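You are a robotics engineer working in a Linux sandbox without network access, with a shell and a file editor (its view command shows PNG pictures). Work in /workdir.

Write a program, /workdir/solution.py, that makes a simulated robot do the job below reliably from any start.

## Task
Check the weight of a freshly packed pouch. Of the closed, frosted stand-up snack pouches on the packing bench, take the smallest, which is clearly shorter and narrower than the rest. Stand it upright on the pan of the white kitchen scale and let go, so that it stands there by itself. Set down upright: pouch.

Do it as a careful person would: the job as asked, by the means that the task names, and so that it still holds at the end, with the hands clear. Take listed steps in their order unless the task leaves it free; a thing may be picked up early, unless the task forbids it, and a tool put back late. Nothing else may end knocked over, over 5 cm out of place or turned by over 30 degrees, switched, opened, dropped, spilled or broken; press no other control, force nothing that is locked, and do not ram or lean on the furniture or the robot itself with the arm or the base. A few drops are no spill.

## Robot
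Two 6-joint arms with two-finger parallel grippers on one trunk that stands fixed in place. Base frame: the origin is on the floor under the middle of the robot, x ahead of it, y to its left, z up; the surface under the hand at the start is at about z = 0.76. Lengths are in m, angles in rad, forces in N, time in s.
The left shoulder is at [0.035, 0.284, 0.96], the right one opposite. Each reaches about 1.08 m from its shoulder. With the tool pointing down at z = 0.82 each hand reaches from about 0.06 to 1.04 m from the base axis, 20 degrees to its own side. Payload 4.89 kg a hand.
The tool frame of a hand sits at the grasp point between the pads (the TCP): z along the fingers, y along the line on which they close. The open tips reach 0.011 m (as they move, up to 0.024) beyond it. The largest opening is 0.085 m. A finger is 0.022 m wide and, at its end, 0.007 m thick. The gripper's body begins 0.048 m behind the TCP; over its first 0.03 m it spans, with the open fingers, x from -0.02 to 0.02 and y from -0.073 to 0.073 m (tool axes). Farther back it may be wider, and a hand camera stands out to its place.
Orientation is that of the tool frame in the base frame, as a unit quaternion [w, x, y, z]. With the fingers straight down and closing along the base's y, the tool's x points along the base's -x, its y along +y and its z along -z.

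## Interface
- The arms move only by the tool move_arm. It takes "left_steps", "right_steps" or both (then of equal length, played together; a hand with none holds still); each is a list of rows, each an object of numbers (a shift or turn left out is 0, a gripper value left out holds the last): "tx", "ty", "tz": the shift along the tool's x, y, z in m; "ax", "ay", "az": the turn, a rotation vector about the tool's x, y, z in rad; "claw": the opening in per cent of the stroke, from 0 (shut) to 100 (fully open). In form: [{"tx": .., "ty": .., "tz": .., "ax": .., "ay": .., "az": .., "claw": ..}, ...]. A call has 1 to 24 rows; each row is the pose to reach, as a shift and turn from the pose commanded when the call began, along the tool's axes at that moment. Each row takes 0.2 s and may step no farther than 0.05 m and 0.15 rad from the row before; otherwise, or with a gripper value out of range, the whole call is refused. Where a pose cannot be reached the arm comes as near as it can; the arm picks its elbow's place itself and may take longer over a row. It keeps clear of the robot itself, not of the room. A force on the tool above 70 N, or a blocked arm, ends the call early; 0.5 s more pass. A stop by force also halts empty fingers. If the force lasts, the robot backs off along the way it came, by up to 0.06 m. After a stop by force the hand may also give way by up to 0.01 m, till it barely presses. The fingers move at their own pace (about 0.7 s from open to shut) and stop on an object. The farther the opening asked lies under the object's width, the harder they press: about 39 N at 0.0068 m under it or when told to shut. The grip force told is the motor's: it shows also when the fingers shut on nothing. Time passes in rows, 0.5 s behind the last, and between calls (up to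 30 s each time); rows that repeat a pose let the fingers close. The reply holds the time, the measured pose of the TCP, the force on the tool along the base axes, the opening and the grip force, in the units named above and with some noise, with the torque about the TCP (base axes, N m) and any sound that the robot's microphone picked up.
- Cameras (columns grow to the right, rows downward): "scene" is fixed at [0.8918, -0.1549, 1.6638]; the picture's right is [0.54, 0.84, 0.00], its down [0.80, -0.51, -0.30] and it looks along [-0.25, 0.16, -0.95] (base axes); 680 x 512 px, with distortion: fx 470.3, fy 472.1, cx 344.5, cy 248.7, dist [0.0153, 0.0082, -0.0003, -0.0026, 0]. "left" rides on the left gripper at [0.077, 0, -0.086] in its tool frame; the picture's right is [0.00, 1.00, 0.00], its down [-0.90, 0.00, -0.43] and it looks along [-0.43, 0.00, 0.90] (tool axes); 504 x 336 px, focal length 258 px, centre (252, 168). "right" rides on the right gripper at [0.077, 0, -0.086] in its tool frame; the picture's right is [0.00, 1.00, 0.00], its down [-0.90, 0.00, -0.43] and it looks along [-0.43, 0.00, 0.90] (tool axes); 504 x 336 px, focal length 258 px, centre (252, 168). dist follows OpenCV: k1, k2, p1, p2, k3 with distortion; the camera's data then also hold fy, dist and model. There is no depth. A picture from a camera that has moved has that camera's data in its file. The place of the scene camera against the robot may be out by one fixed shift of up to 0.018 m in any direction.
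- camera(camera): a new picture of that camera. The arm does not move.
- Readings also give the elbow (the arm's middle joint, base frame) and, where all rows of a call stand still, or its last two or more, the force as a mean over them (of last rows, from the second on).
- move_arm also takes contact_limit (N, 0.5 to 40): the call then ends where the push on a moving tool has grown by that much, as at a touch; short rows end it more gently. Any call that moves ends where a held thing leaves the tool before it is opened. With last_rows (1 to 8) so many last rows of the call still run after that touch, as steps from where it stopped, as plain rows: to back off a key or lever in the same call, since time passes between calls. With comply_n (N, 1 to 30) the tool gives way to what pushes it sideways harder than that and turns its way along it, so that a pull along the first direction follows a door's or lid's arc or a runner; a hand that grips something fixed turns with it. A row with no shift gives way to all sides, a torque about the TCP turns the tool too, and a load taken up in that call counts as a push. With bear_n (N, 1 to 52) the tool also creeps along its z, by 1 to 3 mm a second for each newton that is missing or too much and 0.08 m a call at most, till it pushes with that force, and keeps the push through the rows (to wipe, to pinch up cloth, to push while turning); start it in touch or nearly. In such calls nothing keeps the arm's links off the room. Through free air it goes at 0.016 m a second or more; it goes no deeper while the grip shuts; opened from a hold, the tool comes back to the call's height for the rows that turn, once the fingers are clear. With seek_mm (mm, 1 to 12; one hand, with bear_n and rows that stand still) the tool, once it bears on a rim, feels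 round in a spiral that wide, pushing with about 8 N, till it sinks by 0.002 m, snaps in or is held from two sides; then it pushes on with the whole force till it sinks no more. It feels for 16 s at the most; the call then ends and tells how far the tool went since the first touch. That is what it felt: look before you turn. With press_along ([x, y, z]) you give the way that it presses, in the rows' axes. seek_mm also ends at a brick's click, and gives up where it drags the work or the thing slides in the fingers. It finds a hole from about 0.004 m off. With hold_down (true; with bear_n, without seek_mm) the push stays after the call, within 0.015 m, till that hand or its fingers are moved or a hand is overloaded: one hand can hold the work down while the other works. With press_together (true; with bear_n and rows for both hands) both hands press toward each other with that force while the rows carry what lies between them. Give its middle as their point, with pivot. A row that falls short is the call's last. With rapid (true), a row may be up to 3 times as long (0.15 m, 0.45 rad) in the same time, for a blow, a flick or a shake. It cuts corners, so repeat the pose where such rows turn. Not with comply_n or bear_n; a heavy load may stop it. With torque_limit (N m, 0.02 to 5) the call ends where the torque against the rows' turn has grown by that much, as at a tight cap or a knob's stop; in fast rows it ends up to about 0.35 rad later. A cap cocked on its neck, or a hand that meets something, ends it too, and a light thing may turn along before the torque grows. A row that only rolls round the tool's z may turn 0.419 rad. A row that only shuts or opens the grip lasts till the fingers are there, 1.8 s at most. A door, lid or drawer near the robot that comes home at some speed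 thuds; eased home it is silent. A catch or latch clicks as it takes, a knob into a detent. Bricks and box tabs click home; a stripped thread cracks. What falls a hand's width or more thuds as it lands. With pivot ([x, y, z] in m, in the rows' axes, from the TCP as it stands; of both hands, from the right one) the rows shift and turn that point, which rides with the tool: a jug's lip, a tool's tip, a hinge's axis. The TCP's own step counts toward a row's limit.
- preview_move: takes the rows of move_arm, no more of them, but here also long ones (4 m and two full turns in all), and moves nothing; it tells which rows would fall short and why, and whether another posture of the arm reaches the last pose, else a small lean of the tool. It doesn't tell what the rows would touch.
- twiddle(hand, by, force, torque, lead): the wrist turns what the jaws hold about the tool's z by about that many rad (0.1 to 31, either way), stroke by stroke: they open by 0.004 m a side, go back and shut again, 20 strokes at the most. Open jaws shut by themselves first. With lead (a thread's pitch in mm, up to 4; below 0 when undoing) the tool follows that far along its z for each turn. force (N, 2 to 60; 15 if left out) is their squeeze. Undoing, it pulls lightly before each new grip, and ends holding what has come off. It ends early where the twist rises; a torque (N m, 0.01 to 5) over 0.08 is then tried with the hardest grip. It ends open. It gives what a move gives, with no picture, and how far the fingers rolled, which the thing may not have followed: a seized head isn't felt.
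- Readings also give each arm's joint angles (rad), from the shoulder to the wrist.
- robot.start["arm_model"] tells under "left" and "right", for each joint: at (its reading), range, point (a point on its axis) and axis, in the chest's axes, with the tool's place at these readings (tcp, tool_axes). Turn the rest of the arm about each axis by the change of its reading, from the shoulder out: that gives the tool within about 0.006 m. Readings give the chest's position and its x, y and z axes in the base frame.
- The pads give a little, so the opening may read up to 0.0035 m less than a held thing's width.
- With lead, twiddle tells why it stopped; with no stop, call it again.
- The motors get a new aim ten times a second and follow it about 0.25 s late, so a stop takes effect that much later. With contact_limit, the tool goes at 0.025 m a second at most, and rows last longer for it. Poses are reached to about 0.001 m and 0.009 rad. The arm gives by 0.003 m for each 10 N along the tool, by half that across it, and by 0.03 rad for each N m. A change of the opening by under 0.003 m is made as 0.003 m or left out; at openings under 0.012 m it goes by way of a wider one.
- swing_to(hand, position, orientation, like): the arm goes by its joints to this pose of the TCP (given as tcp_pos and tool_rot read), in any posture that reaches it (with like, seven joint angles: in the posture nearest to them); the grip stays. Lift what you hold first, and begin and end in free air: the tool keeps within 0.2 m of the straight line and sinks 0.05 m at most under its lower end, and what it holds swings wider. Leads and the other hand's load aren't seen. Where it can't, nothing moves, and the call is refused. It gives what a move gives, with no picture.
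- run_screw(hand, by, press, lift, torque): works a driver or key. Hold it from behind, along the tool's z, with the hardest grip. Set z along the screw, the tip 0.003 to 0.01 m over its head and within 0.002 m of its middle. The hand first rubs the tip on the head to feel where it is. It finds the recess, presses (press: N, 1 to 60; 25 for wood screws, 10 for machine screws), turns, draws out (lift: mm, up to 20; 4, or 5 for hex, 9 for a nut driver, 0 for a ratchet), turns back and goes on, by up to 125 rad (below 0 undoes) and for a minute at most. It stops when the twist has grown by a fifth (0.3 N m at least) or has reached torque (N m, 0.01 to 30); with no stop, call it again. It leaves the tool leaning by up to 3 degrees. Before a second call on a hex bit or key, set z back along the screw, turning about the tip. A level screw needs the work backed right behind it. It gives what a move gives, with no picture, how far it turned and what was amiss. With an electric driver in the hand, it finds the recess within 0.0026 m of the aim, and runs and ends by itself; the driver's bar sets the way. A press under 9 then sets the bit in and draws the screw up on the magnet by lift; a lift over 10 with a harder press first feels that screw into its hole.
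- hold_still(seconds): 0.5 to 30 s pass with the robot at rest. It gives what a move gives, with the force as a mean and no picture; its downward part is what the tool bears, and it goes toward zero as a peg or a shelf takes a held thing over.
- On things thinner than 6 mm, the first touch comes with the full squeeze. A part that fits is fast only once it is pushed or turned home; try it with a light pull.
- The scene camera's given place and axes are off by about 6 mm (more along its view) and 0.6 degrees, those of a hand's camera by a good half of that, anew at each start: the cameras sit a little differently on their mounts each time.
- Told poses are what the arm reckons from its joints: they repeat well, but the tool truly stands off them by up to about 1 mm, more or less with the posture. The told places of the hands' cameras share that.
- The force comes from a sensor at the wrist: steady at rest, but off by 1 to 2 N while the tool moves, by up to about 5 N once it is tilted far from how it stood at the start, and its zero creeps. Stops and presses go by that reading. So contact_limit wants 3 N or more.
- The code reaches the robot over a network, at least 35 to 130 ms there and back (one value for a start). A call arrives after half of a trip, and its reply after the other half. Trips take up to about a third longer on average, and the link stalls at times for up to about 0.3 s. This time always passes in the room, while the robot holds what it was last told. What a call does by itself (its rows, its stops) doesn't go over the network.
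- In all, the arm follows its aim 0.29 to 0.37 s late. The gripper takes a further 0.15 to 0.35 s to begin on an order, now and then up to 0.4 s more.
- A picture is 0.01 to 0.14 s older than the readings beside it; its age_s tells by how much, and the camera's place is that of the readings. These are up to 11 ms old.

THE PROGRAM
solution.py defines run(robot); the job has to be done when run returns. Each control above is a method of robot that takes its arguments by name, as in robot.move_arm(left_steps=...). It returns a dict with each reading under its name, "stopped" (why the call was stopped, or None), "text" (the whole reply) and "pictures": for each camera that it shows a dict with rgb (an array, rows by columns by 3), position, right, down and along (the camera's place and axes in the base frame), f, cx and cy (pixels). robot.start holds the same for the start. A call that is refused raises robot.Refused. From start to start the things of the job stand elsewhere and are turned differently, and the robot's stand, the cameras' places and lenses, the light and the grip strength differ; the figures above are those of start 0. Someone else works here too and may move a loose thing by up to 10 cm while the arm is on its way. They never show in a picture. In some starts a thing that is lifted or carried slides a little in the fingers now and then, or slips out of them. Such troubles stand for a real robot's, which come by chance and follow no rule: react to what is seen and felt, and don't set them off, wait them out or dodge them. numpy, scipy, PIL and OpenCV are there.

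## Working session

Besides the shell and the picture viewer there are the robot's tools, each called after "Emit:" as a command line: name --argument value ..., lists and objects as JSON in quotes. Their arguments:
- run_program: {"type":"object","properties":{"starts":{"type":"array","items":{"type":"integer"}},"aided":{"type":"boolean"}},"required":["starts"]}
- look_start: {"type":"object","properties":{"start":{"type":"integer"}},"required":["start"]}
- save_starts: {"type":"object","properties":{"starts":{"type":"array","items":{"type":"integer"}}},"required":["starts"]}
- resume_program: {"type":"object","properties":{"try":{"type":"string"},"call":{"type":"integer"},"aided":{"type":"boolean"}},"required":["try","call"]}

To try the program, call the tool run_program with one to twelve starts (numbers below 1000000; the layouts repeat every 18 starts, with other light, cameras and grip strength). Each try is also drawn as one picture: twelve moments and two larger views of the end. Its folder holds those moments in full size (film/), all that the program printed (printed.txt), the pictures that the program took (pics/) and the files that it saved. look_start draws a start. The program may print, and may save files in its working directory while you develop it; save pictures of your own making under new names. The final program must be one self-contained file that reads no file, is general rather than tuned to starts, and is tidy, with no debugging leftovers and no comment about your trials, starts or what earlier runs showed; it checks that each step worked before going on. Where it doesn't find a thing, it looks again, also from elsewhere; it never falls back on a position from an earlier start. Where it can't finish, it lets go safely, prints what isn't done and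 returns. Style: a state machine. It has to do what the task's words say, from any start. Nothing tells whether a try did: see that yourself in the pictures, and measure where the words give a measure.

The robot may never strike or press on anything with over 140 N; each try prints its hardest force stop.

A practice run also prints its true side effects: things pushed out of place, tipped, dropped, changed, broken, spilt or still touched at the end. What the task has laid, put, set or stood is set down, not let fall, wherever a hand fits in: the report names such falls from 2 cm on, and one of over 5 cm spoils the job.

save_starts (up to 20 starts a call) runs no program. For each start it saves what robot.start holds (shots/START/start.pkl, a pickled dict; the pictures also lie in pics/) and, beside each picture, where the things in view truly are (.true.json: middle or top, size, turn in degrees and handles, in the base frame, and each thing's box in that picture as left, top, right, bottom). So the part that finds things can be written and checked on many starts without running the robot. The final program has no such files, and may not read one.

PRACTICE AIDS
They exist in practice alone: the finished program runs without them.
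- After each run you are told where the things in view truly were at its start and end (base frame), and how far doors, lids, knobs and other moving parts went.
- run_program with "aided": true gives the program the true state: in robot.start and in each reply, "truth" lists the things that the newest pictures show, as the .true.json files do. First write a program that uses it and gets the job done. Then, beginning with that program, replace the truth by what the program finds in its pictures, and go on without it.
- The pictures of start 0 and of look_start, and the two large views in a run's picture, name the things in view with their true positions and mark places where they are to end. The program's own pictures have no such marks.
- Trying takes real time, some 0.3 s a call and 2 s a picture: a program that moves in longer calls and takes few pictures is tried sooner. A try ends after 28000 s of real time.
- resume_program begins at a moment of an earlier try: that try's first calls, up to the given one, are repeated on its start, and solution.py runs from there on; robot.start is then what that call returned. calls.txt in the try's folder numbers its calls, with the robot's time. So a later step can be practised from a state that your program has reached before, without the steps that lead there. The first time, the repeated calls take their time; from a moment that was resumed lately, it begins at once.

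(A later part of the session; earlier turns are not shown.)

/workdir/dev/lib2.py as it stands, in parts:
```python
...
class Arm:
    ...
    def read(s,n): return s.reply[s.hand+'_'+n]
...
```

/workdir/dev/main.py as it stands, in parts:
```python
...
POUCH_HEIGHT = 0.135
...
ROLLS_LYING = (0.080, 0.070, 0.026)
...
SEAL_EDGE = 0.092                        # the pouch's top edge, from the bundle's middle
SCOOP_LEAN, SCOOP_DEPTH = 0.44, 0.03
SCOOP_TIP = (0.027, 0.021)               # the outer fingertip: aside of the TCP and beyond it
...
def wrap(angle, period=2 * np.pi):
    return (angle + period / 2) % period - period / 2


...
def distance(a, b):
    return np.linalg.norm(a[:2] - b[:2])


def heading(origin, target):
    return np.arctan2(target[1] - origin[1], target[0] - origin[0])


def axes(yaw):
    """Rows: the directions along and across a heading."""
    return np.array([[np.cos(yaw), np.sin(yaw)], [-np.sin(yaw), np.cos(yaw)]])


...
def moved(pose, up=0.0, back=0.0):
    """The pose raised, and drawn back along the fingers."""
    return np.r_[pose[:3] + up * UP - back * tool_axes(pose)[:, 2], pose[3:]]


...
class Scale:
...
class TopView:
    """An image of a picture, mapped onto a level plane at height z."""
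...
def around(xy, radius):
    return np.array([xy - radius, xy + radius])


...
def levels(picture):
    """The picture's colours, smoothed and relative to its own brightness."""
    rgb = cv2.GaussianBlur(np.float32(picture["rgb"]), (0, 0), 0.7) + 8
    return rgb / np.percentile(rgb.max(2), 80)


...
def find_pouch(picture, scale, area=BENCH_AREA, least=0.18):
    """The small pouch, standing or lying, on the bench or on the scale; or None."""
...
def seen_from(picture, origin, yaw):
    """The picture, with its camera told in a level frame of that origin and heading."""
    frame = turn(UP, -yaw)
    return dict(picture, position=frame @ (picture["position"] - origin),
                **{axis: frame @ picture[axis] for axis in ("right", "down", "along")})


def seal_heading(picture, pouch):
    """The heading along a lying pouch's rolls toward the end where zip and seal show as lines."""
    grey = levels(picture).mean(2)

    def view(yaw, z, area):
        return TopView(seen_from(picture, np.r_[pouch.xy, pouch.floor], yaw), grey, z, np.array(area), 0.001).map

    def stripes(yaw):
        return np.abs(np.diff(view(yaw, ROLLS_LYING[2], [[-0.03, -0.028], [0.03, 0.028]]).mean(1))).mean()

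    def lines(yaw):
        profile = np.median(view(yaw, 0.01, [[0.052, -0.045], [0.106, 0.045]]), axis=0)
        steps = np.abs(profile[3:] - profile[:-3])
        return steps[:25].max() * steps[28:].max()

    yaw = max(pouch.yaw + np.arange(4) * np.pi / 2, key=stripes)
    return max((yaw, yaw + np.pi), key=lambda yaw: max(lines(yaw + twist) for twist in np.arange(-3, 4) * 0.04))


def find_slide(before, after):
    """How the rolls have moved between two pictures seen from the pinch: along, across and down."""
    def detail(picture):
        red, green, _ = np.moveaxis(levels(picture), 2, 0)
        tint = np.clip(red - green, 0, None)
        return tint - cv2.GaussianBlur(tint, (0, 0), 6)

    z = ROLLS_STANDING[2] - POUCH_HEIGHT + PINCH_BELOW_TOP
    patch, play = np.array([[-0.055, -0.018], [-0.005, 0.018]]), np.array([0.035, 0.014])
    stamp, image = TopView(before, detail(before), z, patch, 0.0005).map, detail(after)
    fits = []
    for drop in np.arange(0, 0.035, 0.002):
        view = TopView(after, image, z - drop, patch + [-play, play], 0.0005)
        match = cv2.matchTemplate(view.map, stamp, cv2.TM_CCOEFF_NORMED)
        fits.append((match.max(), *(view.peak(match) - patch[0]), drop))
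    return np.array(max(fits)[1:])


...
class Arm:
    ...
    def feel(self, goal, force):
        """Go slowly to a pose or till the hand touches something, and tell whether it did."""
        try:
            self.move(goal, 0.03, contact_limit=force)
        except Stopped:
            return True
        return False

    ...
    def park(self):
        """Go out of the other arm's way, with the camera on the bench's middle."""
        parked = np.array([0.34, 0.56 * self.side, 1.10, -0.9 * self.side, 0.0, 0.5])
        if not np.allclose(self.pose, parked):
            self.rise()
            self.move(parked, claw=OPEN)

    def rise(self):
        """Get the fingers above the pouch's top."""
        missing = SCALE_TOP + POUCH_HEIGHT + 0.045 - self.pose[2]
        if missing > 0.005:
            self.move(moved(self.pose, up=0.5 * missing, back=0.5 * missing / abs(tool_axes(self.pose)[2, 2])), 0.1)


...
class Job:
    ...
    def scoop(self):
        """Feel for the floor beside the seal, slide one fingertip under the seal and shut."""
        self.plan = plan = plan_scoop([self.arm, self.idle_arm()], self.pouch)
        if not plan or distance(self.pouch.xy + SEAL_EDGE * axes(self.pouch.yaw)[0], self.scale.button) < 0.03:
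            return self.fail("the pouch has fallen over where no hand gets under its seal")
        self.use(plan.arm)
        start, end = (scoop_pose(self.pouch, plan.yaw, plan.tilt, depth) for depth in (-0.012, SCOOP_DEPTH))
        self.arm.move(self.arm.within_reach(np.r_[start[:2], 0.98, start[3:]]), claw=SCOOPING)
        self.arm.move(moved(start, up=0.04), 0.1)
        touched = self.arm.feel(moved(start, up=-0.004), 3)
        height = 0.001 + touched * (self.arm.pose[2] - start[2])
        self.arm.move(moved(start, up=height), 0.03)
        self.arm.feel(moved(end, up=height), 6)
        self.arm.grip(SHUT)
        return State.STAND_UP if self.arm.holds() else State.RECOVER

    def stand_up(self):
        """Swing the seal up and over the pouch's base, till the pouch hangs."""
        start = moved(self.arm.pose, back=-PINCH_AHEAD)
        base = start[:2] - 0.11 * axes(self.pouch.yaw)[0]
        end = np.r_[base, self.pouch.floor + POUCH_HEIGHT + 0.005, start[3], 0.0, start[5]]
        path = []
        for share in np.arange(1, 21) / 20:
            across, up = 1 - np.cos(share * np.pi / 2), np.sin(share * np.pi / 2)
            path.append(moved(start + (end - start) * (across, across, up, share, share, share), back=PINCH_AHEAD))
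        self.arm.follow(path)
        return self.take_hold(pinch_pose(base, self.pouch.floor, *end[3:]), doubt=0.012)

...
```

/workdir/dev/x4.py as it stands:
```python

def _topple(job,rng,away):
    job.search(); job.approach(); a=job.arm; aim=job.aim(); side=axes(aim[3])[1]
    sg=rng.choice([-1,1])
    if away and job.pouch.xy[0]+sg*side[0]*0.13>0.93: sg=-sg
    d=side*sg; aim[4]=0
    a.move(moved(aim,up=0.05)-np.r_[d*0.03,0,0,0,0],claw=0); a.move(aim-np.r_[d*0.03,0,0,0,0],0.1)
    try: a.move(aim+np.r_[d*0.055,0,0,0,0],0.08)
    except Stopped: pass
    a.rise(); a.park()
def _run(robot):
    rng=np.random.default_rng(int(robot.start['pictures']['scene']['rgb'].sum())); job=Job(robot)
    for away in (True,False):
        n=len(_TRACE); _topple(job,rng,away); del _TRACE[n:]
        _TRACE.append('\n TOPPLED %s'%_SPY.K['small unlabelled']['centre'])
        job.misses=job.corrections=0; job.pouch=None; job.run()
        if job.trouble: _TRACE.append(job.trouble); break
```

View /tmp/m.png

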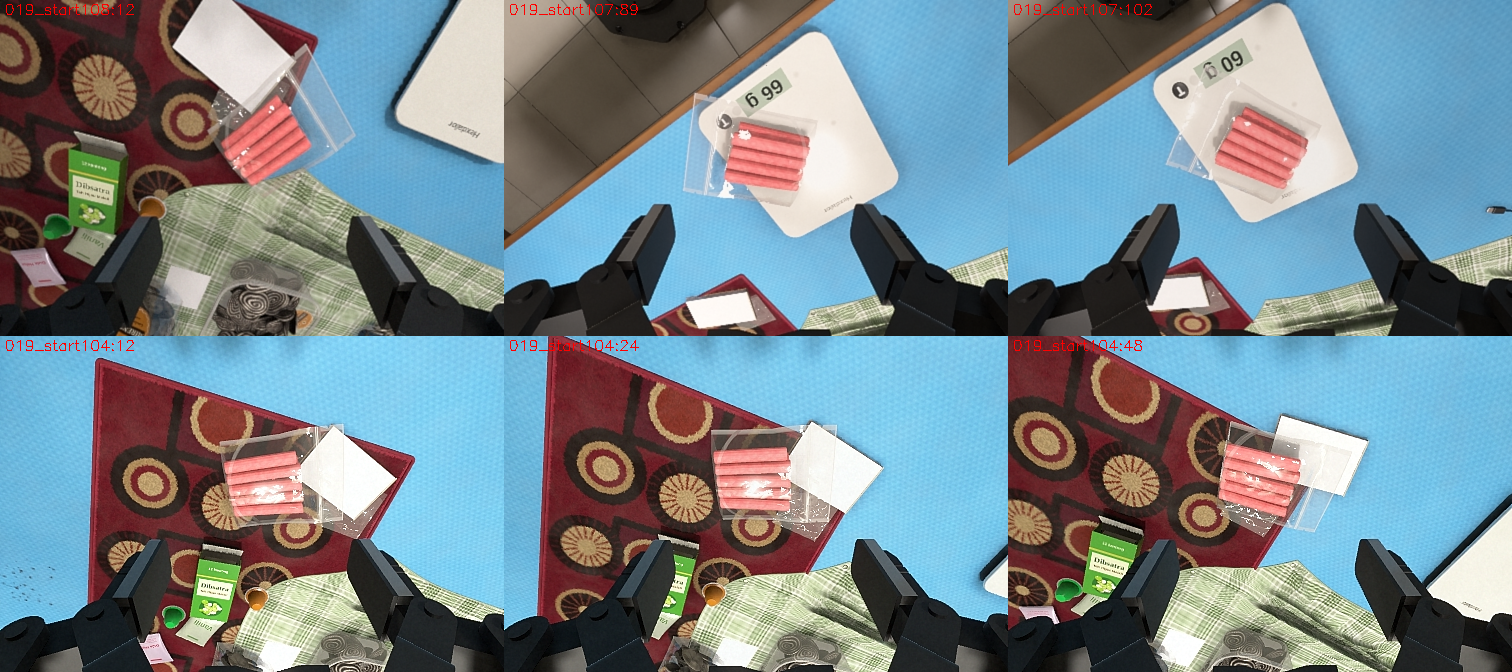

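```bash
cd /workdir; cat > dev/ly.py <<'EOF'
import sys,os; sys.path.insert(0,'dev')
import main as M, numpy as np, pickle, glob, cv2
def build():
    out=[]
    for f in sorted(glob.glob('runs/*/log.pkl')):
        last=None
        for e in pickle.load(open(f,'rb')):
            if e['cam']=='scene' or not e['pouch'] or not e['pan']: continue
            t=np.array(e['pouch']['centre']); eye=np.array(e['pic']['position'])
            if t[2]>0.80 or eye[2]<1.0 or np.linalg.norm(eye[:2]-t[:2])>0.19 or e['pic']['along'][2]>-0.85: continue
            if last is not None and np.linalg.norm(last-t)<0.004: out.pop()
            sc=M.Scale(np.array(e['pan']['top'][:2])-(0.018,0),0.0)
            p=M.find_pouch(e['pic'],sc,M.around(t[:2],0.15),0.3); last=None
            if p and not p.standing and 0.012<M.distance(p.xy,t)<0.05:
                out.append((f[5:-8].replace('start','')+':%d'%e['n'],e['pic'],p,M.heading(p.xy,t))); last=t
    return out
def load(new=False):
    if new or not os.path.exists('dev/ly.pkl'): pickle.dump(build(),open('dev/ly.pkl','wb'))
    return pickle.load(open('dev/ly.pkl','rb'))
if __name__=='__main__':
    L=load(True); print(len(L)); T=[]
    for n,pic,p,h in L:
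        y=M.seal_heading(pic,p); ok=abs(M.wrap(y-h))<np.pi/2; y=h+M.wrap(y-h,np.pi)
        v=M.seen_from(pic,np.r_[p.xy,p.floor],y); a=np.array([[-0.115,-0.08],[0.115,0.08]])
        im=np.dstack([M.TopView(v,pic['rgb'][...,k],0.012,a,0.001).map for k in(2,1,0)]).astype(np.uint8).copy()
        cv2.putText(im,n+('' if ok else ' WRONG'),(2,10),0,0.4,(0,0,255),1); T.append(im)
    while len(T)%7: T.append(T[0]*0)
    cv2.imwrite('/tmp/m.png',np.vstack([np.hstack(T[i:i+7]) for i in range(0,len(T),7)]))
EOF
python3 dev/ly.py
```

```text
35
```

View /tmp/m.png

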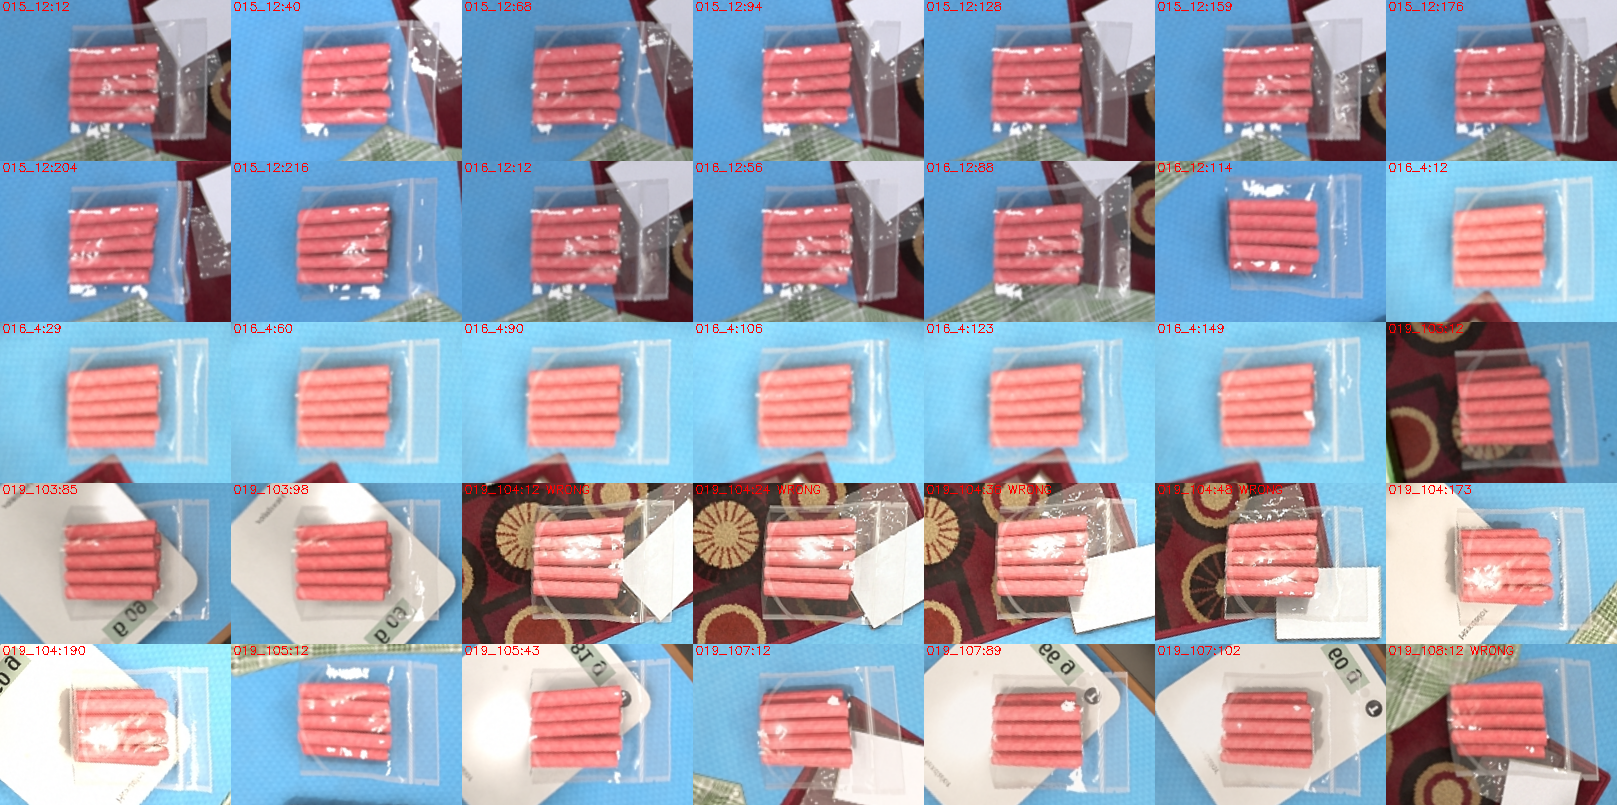

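```bash
cd /workdir; cat > /tmp/b.py <<'EOF'
import sys; sys.path.insert(0,'dev')
from ly import *
L=load()
def score(pic,p,yaw,eps,mode,sig):
    g=np.log(M.levels(pic).min(2)); best=(-9,)
    for tw in np.arange(-4,5)*0.035:
        v=M.TopView(M.seen_from(pic,np.r_[p.xy,p.floor],yaw+tw),g,0.012,np.array([[0.050,-0.056],[0.106,0.056]]),0.001).map
        v=cv2.GaussianBlur(v,(0,0),0.3,sigmaY=sig); gy,gx=np.gradient(v)
        s=(gx/(np.hypot(gx,gy)+eps)).mean(0)
        ridge=s[:-3]-s[3:]
        z=ridge[4:22].max(); k=30+np.argmax(-s[30:]); e=-s[k]
        pair=max(ridge[i]*0.5+(-s[i+24:i+33]).max() for i in range(4,22))
        best=max(best,([z/2+e,pair,z*e][mode],tw,50+k))
    return best
for eps in (0.003,0.008,0.02):
  for sig in (0.5,2):
    for mode in (0,1):
        R=[]
        for n,pic,p,h in L:
            y=M.seal_heading(pic,p); y=h+M.wrap(y-h,np.pi); a,b=score(pic,p,y,eps,mode,sig),score(pic,p,y+np.pi,eps,mode,sig); R.append((a[0]-b[0],n,a[0],b[0],a[2]))
        R.sort(); print(eps,sig,mode,[(r[1],round(float(r[2]),2),round(float(r[3]),2)) for r in R[:4]])
print([int(r[4]) for r in R])
EOF
python3 /tmp/b.py
```

```text
0.003 0.5 0 [('019_104:24', 0.68, 0.55), ('019_104:12', 0.71, 0.49), ('015_12:204', 0.78, 0.34), ('019_104:36', 0.85, 0.41)]
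0.003 0.5 1 [('019_104:24', 0.68, 0.55), ('019_104:12', 0.71, 0.49), ('019_104:36', 0.85, 0.36), ('019_107:102', 1.04, 0.54)]
0.003 2 0 [('019_104:24', 0.72, 0.68), ('019_104:12', 0.73, 0.57), ('015_12:204', 0.81, 0.47), ('019_104:36', 0.88, 0.48)]
0.003 2 1 [('019_104:24', 0.72, 0.68), ('019_104:12', 0.73, 0.57), ('019_104:36', 0.88, 0.45), ('019_107:102', 1.15, 0.63)]
0.008 0.5 0 [('019_104:24', 0.55, 0.52), ('019_104:12', 0.58, 0.46), ('019_104:36', 0.78, 0.35), ('015_12:204', 0.7, 0.25)]
0.008 0.5 1 [('019_104:24', 0.55, 0.52), ('019_104:12', 0.58, 0.46), ('019_104:36', 0.78, 0.32), ('019_107:102', 0.87, 0.38)]
0.008 2 0 [('019_104:24', 0.59, 0.63), ('019_104:12', 0.59, 0.53), ('019_104:36', 0.81, 0.44), ('015_12:204', 0.73, 0.31)]
0.008 2 1 [('019_104:24', 0.56, 0.63), ('019_104:12', 0.59, 0.53), ('019_104:36', 0.81, 0.39), ('019_104:48', 1.14, 0.7)]
0.02 0.5 0 [('019_104:24', 0.43, 0.47), ('019_104:12', 0.46, 0.41), ('019_107:102', 0.65, 0.3), ('019_104:36', 0.67, 0.27)]
0.02 0.5 1 [('019_104:24', 0.43, 0.47), ('019_104:12', 0.46, 0.41), ('019_107:102', 0.65, 0.25), ('019_104:48', 0.88, 0.47)]
0.02 2 0 [('019_104:24', 0.47, 0.55), ('019_104:12', 0.47, 0.46), ('019_104:36', 0.69, 0.38), ('019_104:48', 0.9, 0.58)]
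0.02 2 1 [('019_104:24', 0.44, 0.55), ('019_104:12', 0.47, 0.46), ('019_104:48', 0.9, 0.58), ('019_104:36', 0.69, 0.3)]
[85, 94, 95, 99, 88, 89, 92, 94, 83, 91, 91, 91, 93, 92, 88, 92, 90, 92, 88, 85, 93, 95, 89, 91, 94, 93, 91, 93, 93, 88, 93, 91, 94, 91, 92]
```

```bash
cd /workdir; cat > /tmp/b.py <<'EOF'
import sys; sys.path.insert(0,'dev')
from ly import *
L=load()
def score(pic,p,yaw,eps,w):
    g=np.log(M.levels(pic).min(2)); best=(-9,)
    for tw in np.arange(-4,5)*0.035:
        v=M.TopView(M.seen_from(pic,np.r_[p.xy,p.floor],yaw+tw),g,0.012,np.array([[0.050,-0.075],[0.106,0.075]]),0.001).map
        gr=np.array(np.gradient(v)); ac,al=gr/(np.hypot(*gr)+eps)
        s=al[19:-19].mean(0); side=ac[:,:35].mean(1)
        z=(s[4:22]-s[7:25]).max()/2; e=-s[30:].min(); sd=(side[:28].max()-side[-28:].min())/2
        best=max(best,(z+e+w*sd,tw))
    return best
for eps in (0.001,0.003):
  for w in (0,0.5,1):
        R=[]
        for n,pic,p,h in L:
            y=M.seal_heading(pic,p); y=h+M.wrap(y-h,np.pi); a,b=score(pic,p,y,eps,w),score(pic,p,y+np.pi,eps,w); R.append((a[0]-b[0],n,a[0],b[0],a[1]))
        R.sort(); print(eps,w,[(r[1],round(float(r[2]),2),round(float(r[3]),2)) for r in R[:5]])
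EOF
python3 /tmp/b.py; grep -h -A9 "STATE scoop" runs/019_start10[3457]/trace.txt | grep -E "^  [0-9]+ t|STATE" | sed -E 's/F \[[^]]*\] //; s/t=[0-9.]+ //' | cut -c1-110 | awk '/STATE scoop/{n=0;print "--";next} /STATE/{next} {n++; if(n>=3) print}' | head -70
```

```text
0.001 0 [('019_104:24', 0.8, 0.55), ('019_104:12', 0.84, 0.49), ('015_12:204', 0.8, 0.4), ('019_104:36', 0.89, 0.43), ('019_107:102', 1.26, 0.69)]
0.001 0.5 [('019_104:24', 1.23, 0.95), ('019_104:12', 1.31, 0.78), ('015_12:204', 1.13, 0.52), ('019_107:102', 1.62, 0.9), ('019_104:36', 1.36, 0.62)]
0.001 1 [('019_104:24', 1.66, 1.34), ('019_104:12', 1.77, 1.07), ('015_12:204', 1.45, 0.69), ('019_107:102', 1.98, 1.11), ('019_107:89', 2.25, 1.3)]
0.003 0 [('019_104:24', 0.68, 0.54), ('019_104:12', 0.7, 0.48), ('015_12:204', 0.77, 0.34), ('019_104:36', 0.84, 0.4), ('019_107:102', 1.12, 0.53)]
0.003 0.5 [('019_104:24', 1.1, 0.92), ('019_104:12', 1.16, 0.75), ('015_12:204', 1.08, 0.44), ('019_104:36', 1.29, 0.59), ('019_107:102', 1.45, 0.7)]
0.003 1 [('019_104:24', 1.53, 1.3), ('019_104:12', 1.62, 1.03), ('015_12:204', 1.4, 0.59), ('019_107:102', 1.79, 0.89), ('019_104:36', 1.75, 0.77)]
--
  15 r [ 0.891  -0.5216  0.791 ] op 0.0405 g 0 pouch [0.877, -0.455, 0.775] rel [ 6. 68.] below 16 stopped in 
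  16 r [ 0.891  -0.5227  0.7918] op 0.0405 g 0 pouch [0.877, -0.455, 0.775] rel [ 6. 69.] below 17 
  17 r [ 0.8793 -0.4817  0.7918] op 0.0405 g 0 pouch [0.867, -0.422, 0.775] rel [ 6. 61.] below 17 
  18 r [ 0.8792 -0.4818  0.7919] op 0.0014 g 36 pouch [0.867, -0.415, 0.775] rel [ 8. 67.] below 17 
  19 r [ 0.8459 -0.3721  0.9123] op 0.0007 g 35 pouch [0.851, -0.353, 0.828] rel [10. 17.] below 84 
--
  88 l [0.4479 0.197  0.8064] op 0.0405 g 0 pouch [0.49, 0.151, 0.793] rel [  1. -62.] below 13 
  89 l [0.4478 0.197  0.8104] op 0.0405 g 0 pouch [0.49, 0.151, 0.793] rel [  1. -62.] below 17 
  90 l [0.4762 0.1651 0.8113] op 0.0405 g 0 pouch [0.516, 0.121, 0.793] rel [  0. -59.] below 18 
  91 l [0.4763 0.1651 0.8112] op 0.0014 g 36 pouch [0.521, 0.116, 0.793] rel [  1. -66.] below 18 
  92 l [0.515  0.122  0.9151] op 0.0000 g 31 pouch [0.515, 0.136, 0.793] rel [ 9. 10.] below 122 stopped in ro
--
  101 l [0.4688 0.1798 0.8087] op 0.0405 g 0 pouch [0.515, 0.136, 0.793] rel [  1. -64.] below 16 stopped in r
  102 l [0.4704 0.1802 0.8093] op 0.0405 g 0 pouch [0.515, 0.136, 0.793] rel [  0. -63.] below 16 
  103 l [0.4994 0.1502 0.8094] op 0.0405 g 0 pouch [0.544, 0.106, 0.793] rel [  0. -63.] below 16 
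  104 l [0.5003 0.1503 0.8096] op 0.0017 g 36 pouch [0.547, 0.103, 0.793] rel [ -1. -66.] below 17 
  105 l [0.5812 0.0684 0.9294] op 0.0014 g 36 pouch [0.586, 0.059, 0.845] rel [ -3. -10.] below 84 
--
  15 r [ 0.745  -0.2935  0.7903] op 0.0400 g 0 pouch [0.703, -0.19, 0.78] rel [  2. 112.] below 10 stopped in 
  16 r [ 0.7435 -0.293   0.7913] op 0.0403 g 0 pouch [0.703, -0.19, 0.78] rel [  4. 111.] below 11 
  17 r [ 0.7265 -0.2548  0.7913] op 0.0403 g 0 pouch [0.692, -0.161, 0.78] rel [  6. 100.] below 11 
  18 r [ 0.7265 -0.2547  0.7914] op 0.0000 g 16 pouch [0.692, -0.161, 0.781] rel [  6. 100.] below 10 
  19 r [ 0.7265 -0.2548  0.7914] op 0.0597 g 0 pouch [0.689, -0.154, 0.781] rel [  6. 107.] below 10 
  20 r [ 0.7428 -0.2904  0.9577] op 0.0597 g 0 pouch [0.689, -0.154, 0.781] rel [  5. 147.] below 177 
--
  27 r [ 0.7285 -0.2585  0.7904] op 0.0403 g 0 pouch [0.69, -0.153, 0.781] rel [  3. 112.] below 9 stopped in 
  28 r [ 0.7286 -0.2587  0.7912] op 0.0403 g 0 pouch [0.69, -0.153, 0.781] rel [  3. 112.] below 10 
  29 r [ 0.7126 -0.22    0.7916] op 0.0403 g 0 pouch [0.684, -0.124, 0.781] rel [  9. 100.] below 11 
  30 r [ 0.7126 -0.2199  0.7917] op 0.0000 g 15 pouch [0.683, -0.124, 0.781] rel [  9. 100.] below 11 
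  31 r [ 0.7126 -0.22    0.7917] op 0.0600 g 0 pouch [0.681, -0.118, 0.782] rel [  9. 106.] below 10 
  32 r [ 0.7279 -0.2564  0.9578] op 0.0600 g 0 pouch [0.681, -0.12, 0.781] rel [  8. 144.] below 177 
--
  39 r [ 0.7131 -0.2291  0.7903] op 0.0397 g 0 pouch [0.682, -0.12, 0.781] rel [  6. 113.] below 9 stopped in 
  40 r [ 0.7146 -0.2288  0.7912] op 0.0397 g 0 pouch [0.682, -0.12, 0.781] rel [  5. 113.] below 10 
  41 r [ 0.7001 -0.1893  0.7917] op 0.0397 g 0 pouch [0.675, -0.093, 0.781] rel [ 8. 99.] below 11 
  42 r [ 0.7001 -0.1894  0.7917] op 0.0000 g 17 pouch [0.676, -0.093, 0.781] rel [ 9. 99.] below 11 
  43 r [ 0.7001 -0.1893  0.7917] op 0.0600 g 0 pouch [0.674, -0.083, 0.782] rel [ 11. 109.] below 10 
  44 r [ 0.7134 -0.2271  0.9579] op 0.0600 g 0 pouch [0.675, -0.083, 0.782] rel [ 12. 149.] below 176 
--
  51 r [ 0.6608 -0.0194  0.7981] op 0.0400 g 0 pouch [0.676, -0.084, 0.782] rel [  3. -66.] below 16 stopped i
  52 r [ 0.6604 -0.0194  0.7987] op 0.0400 g 0 pouch [0.676, -0.084, 0.782] rel [  3. -66.] below 17 
  53 r [ 0.6681 -0.0601  0.7993] op 0.0400 g 0 pouch [0.684, -0.119, 0.78] rel [  4. -61.] below 19 
  54 r [ 0.668  -0.0603  0.7993] op 0.0017 g 16 pouch [0.685, -0.123, 0.78] rel [  5. -65.] below 19 
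  55 r [ 0.6897 -0.1729  0.9121] op 0.0017 g 15 pouch [0.697, -0.185, 0.83] rel [  5. -13.] below 82 
--
  176 l [0.762  0.1624 0.806 ] op 0.0400 g 0 pouch [0.712, 0.208, 0.792] rel [-1. 68.] below 14 
  177 l [0.7623 0.1624 0.8116] op 0.0400 g 0 pouch [0.712, 0.208, 0.792] rel [-1. 68.] below 20 
  178 l [0.7313 0.191  0.8105] op 0.0400 g 0 pouch [0.688, 0.23, 0.793] rel [-1. 58.] below 17 
  179 l [0.7313 0.191  0.8106] op 0.0017 g 16 pouch [0.681, 0.236, 0.793] rel [-1. 67.] below 18 
  180 l [0.7203 0.2009 0.8677] op 0.0000 g 17 pouch [0.681, 0.236, 0.794] rel [-1. 53.] below 74 stopped in ro
--
  193 l [0.7301 0.1925 0.8048] op 0.0403 g 0 pouch [0.682, 0.236, 0.793] rel [ 1. 65.] below 12 
  194 l [0.73   0.1927 0.8095] op 0.0400 g 0 pouch [0.681, 0.236, 0.793] rel [ 0. 65.] below 16 
  195 l [0.6987 0.2198 0.8095] op 0.0400 g 0 pouch [0.652, 0.261, 0.793] rel [ 0. 62.] below 16 
  196 l [0.6987 0.2198 0.8095] op 0.0017 g 15 pouch [0.65, 0.263, 0.793] rel [ 0. 65.] below 16 
  197 l [0.6122 0.2963 0.9301] op 0.0017 g 15 pouch [0.608, 0.298, 0.849] rel [-2.  4.] below 81 
--
  15 l [0.7845 0.1699 0.7913] op 0.0404 g 0 pouch [0.788, 0.101, 0.775] rel [  9. -68.] below 16 stopped in ro
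  16 l [0.7846 0.1687 0.7925] op 0.0404 g 0 pouch [0.788, 0.101, 0.775] rel [  8. -67.] below 17 
  17 l [0.7822 0.1273 0.7929] op 0.0404 g 0 pouch [0.787, 0.065, 0.775] rel [  9. -62.] below 18 
  18 l [0.7822 0.1275 0.7929] op 0.0016 g 22 pouch [0.787, 0.058, 0.774] rel [ 10. -69.] below 19 
  19 l [0.7728 0.0126 0.9121] op 0.0008 g 20 pouch [0.783, -0.005, 0.827] rel [ 11. -17.] below 85 
--
  46 l [0.4798 0.0045 0.8048] op 0.0404 g 0 pouch [0.531, 0.043, 0.793] rel [ 2. 64.] below 12 
  47 l [0.4799 0.0043 0.8091] op 0.0404 g 0 pouch [0.532, 0.043, 0.794] rel [ 3. 65.] below 15 
  48 l [0.5128 0.0308 0.8098] op 0.0404 g 0 pouch [0.562, 0.067, 0.793] rel [ 3. 61.] below 17 
  49 l [0.5128 0.0308 0.8099] op 0.0016 g 22 pouch [0.566, 0.069, 0.793] rel [ 4. 65.] below 17 
  50 l [0.6019 0.1035 0.93  ] op 0.0016 g 21 pouch [0.609, 0.096, 0.851] rel [10.  1.] below 79 
--
```

```bash
cd /workdir; python3 - <<'EOF'
s=open('dev/main.py').read()
def rep(a,b,n=1):
    global s
    assert s.count(a)==n,(a,s.count(a)); s=s.replace(a,b)
i=s.index("def seal_heading"); j=s.index("def find_slide")
s=s[:i]+'''def seal_heading(picture, pouch):
    """The heading along a lying pouch's rolls toward the end where zip and edge show as straight lines."""
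    grey = np.log(levels(picture).min(2))

    def view(yaw, z, area):
        return TopView(seen_from(picture, np.r_[pouch.xy, pouch.floor], yaw), grey, z, np.array(area), 0.001).map

    def stripes(yaw):
        return np.abs(np.diff(view(yaw, ROLLS_LYING[2], [[-0.03, -0.028], [0.03, 0.028]]).mean(1))).mean()

    def lines(yaw):
        across, along = np.gradient(view(yaw, 0.012, [[0.050, -0.056], [0.106, 0.056]]))
        slope = (along / (np.hypot(across, along) + 0.001)).mean(0)
        zip_ridge, edge = (slope[4:22] - slope[7:25]).max() / 2, -slope[30:].min()
        return zip_ridge + edge

    yaw = max(pouch.yaw + np.arange(4) * np.pi / 2, key=stripes)
    return max((yaw + end + twist for end in (0, np.pi) for twist in np.arange(-4, 5) * 0.035), key=lines)


'''+s[j:]
rep("SCOOP_LEAN, SCOOP_DEPTH = 0.44, 0.03","SCOOP_LEAN, SCOOP_DEPTH = 0.6, 0.024")
rep('''        if not plan or distance(self.pouch.xy + SEAL_EDGE * axes(self.pouch.yaw)[0], self.scale.button) < 0.03:
''','''        if not plan:
''')
rep('''        touched = self.arm.feel(moved(start, up=-0.004), 3)
        height = 0.001 + touched * (self.arm.pose[2] - start[2])
''','''        edge = self.pouch.xy + SEAL_EDGE * axes(self.pouch.yaw)[0]
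        lowest = 0.005 if distance(edge, self.scale.button) < 0.045 else -0.004    # stay off the tare button
        touched = self.arm.feel(moved(start, up=lowest), 3)
        height = self.arm.pose[2] - start[2] + 0.001 if touched else max(lowest, 0.001)
''')
rep("self.pouch.floor + POUCH_HEIGHT + 0.005, start[3]","self.pouch.floor + POUCH_HEIGHT + 0.013, start[3]")
open('dev/main.py','w').write(s)
x=open('dev/x4.py').read()
x=x.replace("    a.rise(); a.park()","    try: a.rise()\n    except Stopped: pass\n    a.park()").replace(">0.93",">0.90")
open('dev/x4.py','w').write(x)
EOF
python3 - <<'EOF'
import sys; sys.path.insert(0,'/workdir/dev')
import os; os.chdir('/workdir')
from ly import *
print([int(np.degrees(M.wrap(M.seal_heading(pic,p)-h))) for n,pic,p,h in load()])
EOF
cat dev/main.py dev/harness.py dev/x4.py > solution.py
```

```text
[12, 13, 14, 14, 11, 11, 15, 18, 16, 8, 13, 15, 3, -4, -3, -5, -6, -9, -6, -6, -20, 2, 1, 10, 5, 6, 6, -3, -2, 23, -9, -15, -23, -24, 5]
```

Emit:
run_program --starts '[104,107,108,109,110,111]' --aided true

```text
start 104: the program ran to its end; ended at 150 s after 106 calls; force stops 0; side effects: none; picture: runs/020_start104/film.png
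truly, at the start (base frame, m): small unlabelled pink wafer roll pouch middle [0.743, -0.267, 0.828], turned 27.0 degrees; kitchen scale pan top [0.648, 0.286, 0.778], turned -90.0 degrees; kitchen scale tare button middle [0.544, 0.231, 0.779], slid to -0.0 (shut 0.0, open 0.002); kitchen scale middle [0.63, 0.286, 0.769], turned -90.0 degrees; memo pad middle [0.679, -0.12, 0.764], turned -110.0 degrees; tea carton flap middle [0.827, -0.238, 0.768], turned to 52.0 degrees (shut 0.0, open 88.0); clear wrapper middle [0.721, -0.09, 0.76], its own corners [[0.688, -0.051, 0.76], [0.68, -0.12, 0.76], [0.755, -0.128, 0.76], [0.762, -0.059, 0.76]], 100% lying open; charging cable tip middle [0.764, 0.384, 0.763], turned -122.0 degrees; tea carton middle [0.893, -0.234, 0.772], turned 94.0 degrees; foil tea packet middle [0.895, -0.233, 0.77], turned 94.0 degrees; mains lead plug middle [0.637, 0.503, 0.767], turned -128.0 degrees; jelly cup middle [0.905, -0.164, 0.772], turned -90.0 degrees
truly, at the end (base frame, m): small unlabelled pink wafer roll pouch middle [0.728, -0.279, 0.827]; kitchen scale pan top [0.648, 0.286, 0.778], turned -90.0 degrees
truly, parts that move: kitchen scale tare button slides from 0 (shut) to 2 (open) mm: -0 at the start, -0 to -0 on the way, -0 at the end; tea carton flap turns from 0 (shut) to 88 (open) degrees: 52 at the start, 52 to 52 on the way, 52 at the end; sealer arm turns from 0 (shut) to 20 (open) degrees: -0 at the start, -0 to -0 on the way, -0 at the end
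TRACE 
 TOPPLED [0.703, -0.19, 0.78] SEARCH ap SURVEY sc < the force on the tool c z0.800> st li {-1,0/-2,9} ca lo re in SEARCH ap R0,10 pi RECOVER SEARCH ap R0,10 pi RECOVER SEARCH ap R0,10 SEARCH ap R0,10 SEARCH ap R0,15 SEARCH ap SURVEY ap R0,15 SEARCH ap R0,10 SEARCH ap R0,10 SEARCH ap R0,15 pi RECOVER SEARCH ap R0,10 SEARCH ap R0,10 SEARCH ap R0,10 SEARCH ap SURVEY GIVEUP the step APPROACH had to be tried too often END [  80. -565.   49.]

start 107: the program ran to its end; ended at 132 s after 87 calls; force stops 0; side effects: none; picture: runs/020_start107/film.png
truly, at the start (base frame, m): small unlabelled pink wafer roll pouch middle [0.777, 0.028, 0.827], turned -39.0 degrees; kitchen scale pan top [0.568, 0.15, 0.778], turned -90.0 degrees; memo pad middle [0.729, -0.12, 0.764], turned -110.0 degrees; kitchen scale middle [0.55, 0.15, 0.769], turned -90.0 degrees; kitchen scale tare button middle [0.464, 0.095, 0.779], slid to -0.0 (shut 0.0, open 0.002); clear wrapper middle [0.771, -0.09, 0.76], its own corners [[0.738, -0.051, 0.76], [0.73, -0.12, 0.76], [0.805, -0.128, 0.76], [0.812, -0.059, 0.76]], 100% lying open; charging cable tip middle [0.814, 0.384, 0.763], turned -122.0 degrees; mains lead plug middle [0.687, 0.503, 0.767], turned -128.0 degrees; charging cable middle [0.774, 0.566, 0.763]; tea carton flap middle [0.877, -0.238, 0.768], turned to 52.0 degrees (shut 0.0, open 88.0)
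truly, at the end (base frame, m): small unlabelled pink wafer roll pouch middle [0.573, 0.15, 0.845]; kitchen scale pan top [0.568, 0.15, 0.778], turned -90.0 degrees
truly, parts that move: kitchen scale tare button slides from 0 (shut) to 2 (open) mm: -0 at the start, -0 to -0 on the way, -0 at the end; tea carton flap turns from 0 (shut) to 88 (open) degrees: 52 at the start, 52 to 52 on the way, 52 at the end
TRACE 
 TOPPLED [0.72, -0.039, 0.779] SEARCH ap SURVEY sc < the force on the tool c z0.793> st li {0,0/-5,14} ca {-1,0/-7,13} lo re in co 
 TOPPLED [0.494, 0.099, 0.793] SEARCH ap SURVEY sc st li {1,2/12,26} ca {-3,0/6,27} lo <SLIP z0.927> RECOVER ap L pi li ca lo re in co END [ 5.  0. 67.]

start 108: the program ran to its end; ended at 251 s after 176 calls; force stops 0; side effects: none; picture: runs/020_start108/film.png
truly, at the start (base frame, m): small unlabelled pink wafer roll pouch middle [0.908, -0.149, 0.828], turned -125.0 degrees; kitchen scale pan top [0.69, 0.1, 0.778], turned -90.0 degrees; memo pad middle [0.779, -0.17, 0.764], turned -110.0 degrees; kitchen scale tare button middle [0.586, 0.045, 0.779], slid to -0.0 (shut 0.0, open 0.002); kitchen scale middle [0.672, 0.1, 0.769], turned -90.0 degrees; clear wrapper middle [0.821, -0.14, 0.76], its own corners [[0.788, -0.101, 0.76], [0.78, -0.17, 0.76], [0.855, -0.178, 0.76], [0.862, -0.109, 0.76]], 100% lying open; tea carton flap middle [0.927, -0.288, 0.768], turned to 52.0 degrees (shut 0.0, open 88.0); foil tea packet middle [0.995, -0.283, 0.77], turned 94.0 degrees; tea carton middle [0.993, -0.284, 0.772], turned 94.0 degrees; jelly cup middle [1.005, -0.214, 0.772], turned -90.0 degrees
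truly, at the end (base frame, m): small unlabelled pink wafer roll pouch middle [0.685, 0.113, 0.842]; kitchen scale pan top [0.69, 0.1, 0.778], turned -90.0 degrees
truly, parts that move: kitchen scale tare button slides from 0 (shut) to 2 (open) mm: -0 at the start, -0 to -0 on the way, -0 at the end; tea carton flap turns from 0 (shut) to 88 (open) degrees: 52 at the start, 52 to 52 on the way, 52 at the end
TRACE 
 TOPPLED [0.837, -0.089, 0.776] SEARCH ap SURVEY sc < the force on the tool c z0.793> st RECOVER ap R pi li {3,14/5,11} lo RECOVER ap R pi li {-4,10/-10,15} lo <SLIP z0.911> RECOVER ap R pi li {-5,10/-5,10} lo re in ap R pi li RECOVER ap R pi li ca {-11,10/-13,12} lo re in co 
 TOPPLED [0.635, 0.172, 0.792] SEARCH ap SURVEY sc st li RECOVER ap L pi li <SLIP z0.938> RECOVER ap L pi li {-6,8/-6,14} ca {2,6/-1,16} lo re in co END [-5. 13. 64.]

start 109: the program ran to its end; ended at 180 s after 108 calls; force stops 0; side effects: none; picture: runs/020_start109/film.png
truly, at the start (base frame, m): small unlabelled pink wafer roll pouch middle [0.732, -0.026, 0.827], turned 151.0 degrees; kitchen scale pan top [0.698, 0.185, 0.778], turned -90.0 degrees; memo pad middle [0.729, -0.17, 0.764], turned -110.0 degrees; clear wrapper middle [0.771, -0.14, 0.76], its own corners [[0.738, -0.101, 0.76], [0.73, -0.17, 0.76], [0.805, -0.178, 0.76], [0.812, -0.109, 0.76]], 100% lying open; kitchen scale tare button middle [0.594, 0.13, 0.779], slid to -0.0 (shut 0.0, open 0.002); kitchen scale middle [0.68, 0.185, 0.769], turned -90.0 degrees; tea carton flap middle [0.877, -0.288, 0.768], turned to 52.0 degrees (shut 0.0, open 88.0); mains lead plug middle [0.687, 0.453, 0.767], turned -128.0 degrees; foil tea packet middle [0.945, -0.283, 0.77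], turned 94.0 degrees; tea carton middle [0.943, -0.284, 0.772], turned 94.0 degrees; charging cable tip middle [0.814, 0.334, 0.763], turned -122.0 degrees; jelly cup middle [0.955, -0.214, 0.772], turned -90.0 degrees; charging cable middle [0.774, 0.516, 0.763]
truly, at the end (base frame, m): small unlabelled pink wafer roll pouch middle [0.685, 0.176, 0.844]; kitchen scale pan top [0.698, 0.185, 0.778], turned -90.0 degrees
truly, parts that move: kitchen scale tare button slides from 0 (shut) to 2 (open) mm: -0 at the start, -0 to -0 on the way, -0 at the end; tea carton flap turns from 0 (shut) to 88 (open) degrees: 52 at the start, 52 to 52 on the way, 52 at the end
TRACE 
 TOPPLED [0.684, -0.101, 0.777] SEARCH ap SURVEY sc < the force on the tool c z0.793> st <SLIP z0.867> RECOVER ap SURVEY sc < the force on the tool c z0.792> st li ca lo re in co 
 TOPPLED [0.769, 0.246, 0.792] SEARCH ap SURVEY sc RECOVER ap SURVEY sc st <SLIP z0.878> RECOVER ap SURVEY sc st li {3,2/1,8} ca {2,0/1,6} lo re in co END [-13.  -9.  66.]

start 110: the program ran to its end; ended at 265 s after 158 calls; force stops 0; side effects: none; picture: runs/020_start110/film.png
truly, at the start (base frame, m): small unlabelled pink wafer roll pouch middle [0.795, -0.104, 0.827], turned 9.0 degrees; kitchen scale pan top [0.692, 0.05, 0.778], turned -90.0 degrees; kitchen scale middle [0.674, 0.05, 0.769], turned -90.0 degrees; kitchen scale tare button middle [0.588, -0.005, 0.779], slid to -0.0 (shut 0.0, open 0.002); memo pad middle [0.779, -0.22, 0.764], turned -110.0 degrees; mains lead plug middle [0.737, 0.403, 0.767], turned -128.0 degrees; charging cable tip middle [0.864, 0.284, 0.763], turned -122.0 degrees; clear wrapper middle [0.821, -0.19, 0.76], its own corners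 [[0.788, -0.151, 0.76], [0.78, -0.22, 0.76], [0.855, -0.228, 0.76], [0.862, -0.159, 0.76]], 100% lying open
truly, at the end (base frame, m): small unlabelled pink wafer roll pouch middle [0.688, 0.048, 0.845]; kitchen scale pan top [0.692, 0.05, 0.778], turned -90.0 degrees
truly, parts that move: kitchen scale tare button slides from 0 (shut) to 2 (open) mm: -0 at the start, -0 to -0 on the way, -0 at the end; tea carton flap turns from 0 (shut) to 88 (open) degrees: 52 at the start, 52 to 52 on the way, 52 at the end
TRACE 
 TOPPLED [0.785, -0.025, 0.79] SEARCH ap SURVEY sc < the force on the tool c z0.798> RECOVER ap SURVEY sc < the force on the tool c z0.792> st <SLIP z0.918> RECOVER ap SURVEY sc < the force on the tool c z0.793> st li {4,4/-7,8} ca {3,4/-11,7} lo re in ap L pi li {-10,10/-12,12} lo re in ap L pi li {-5,4/-11,6} ca {-11,0/-18,6} lo re in ap SURVEY sc st li ca lo re in co 
 TOPPLED [0.751, 0.116, 0.793] SEARCH ap SURVEY sc st li {-1,0/2,18} ca {-1,2/0,19} lo re in co END [-4. -2. 67.]

start 111: the program ran to its end; ended at 161 s after 94 calls; force stops 0; side effects: none; picture: runs/020_start111/film.png
truly, at the start (base frame, m): small unlabelled pink wafer roll pouch middle [0.769, -0.017, 0.827], turned 165.0 degrees; kitchen scale pan top [0.566, 0.05, 0.778], turned -90.0 degrees; memo pad middle [0.729, -0.22, 0.764], turned -110.0 degrees; mains lead plug middle [0.687, 0.403, 0.767], turned -128.0 degrees; clear wrapper middle [0.771, -0.19, 0.76], its own corners [[0.738, -0.151, 0.76], [0.73, -0.22, 0.76], [0.805, -0.228, 0.76], [0.812, -0.159, 0.76]], 100% lying open; charging cable tip middle [0.814, 0.284, 0.763], turned -122.0 degrees; kitchen scale middle [0.548, 0.05, 0.769], turned -90.0 degrees; tea carton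 flap middle [0.877, -0.338, 0.768], turned to 52.0 degrees (shut 0.0, open 88.0); charging cable middle [0.774, 0.466, 0.763]; mains lead middle [0.784, 0.506, 0.763]; kitchen scale tare button middle [0.462, -0.005, 0.779], slid to -0.0 (shut 0.0, open 0.002); tea carton middle [0.943, -0.334, 0.772], turned 94.0 degrees; foil tea packet middle [0.945, -0.333, 0.77], turned 94.0 degrees; jelly cup middle [0.955, -0.264, 0.772], turned -90.0 degrees; mains lead connector middle [0.697, 0.621, 0.766], turned 90.0 degrees
truly, at the end (base frame, m): small unlabelled pink wafer roll pouch middle [0.572, 0.044, 0.845]; kitchen scale pan top [0.566, 0.05, 0.778], turned -90.0 degrees
truly, parts that move: tea carton flap turns from 0 (shut) to 88 (open) degrees: 52 at the start, 52 to 52 on the way, 52 at the end; kitchen scale tare button slides from 0 (shut) to 2 (open) mm: -0 at the start, -0 to -0 on the way, -0 at the end
TRACE 
 TOPPLED [0.795, 0.074, 0.775] SEARCH ap SURVEY sc < the force on the tool c z0.793> st li {-4,4/-4,27} ca {-6,2/-7,26} lo re in co 
 TOPPLED [0.636, 0.117, 0.791] SEARCH ap SURVEY sc RECOVER ap SURVEY sc RECOVER ap SURVEY sc < the force on the tool c z0.811> st li {4,4/4,24} ca {7,6/8,27} lo re in co END [ 6. -6. 67.]
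```

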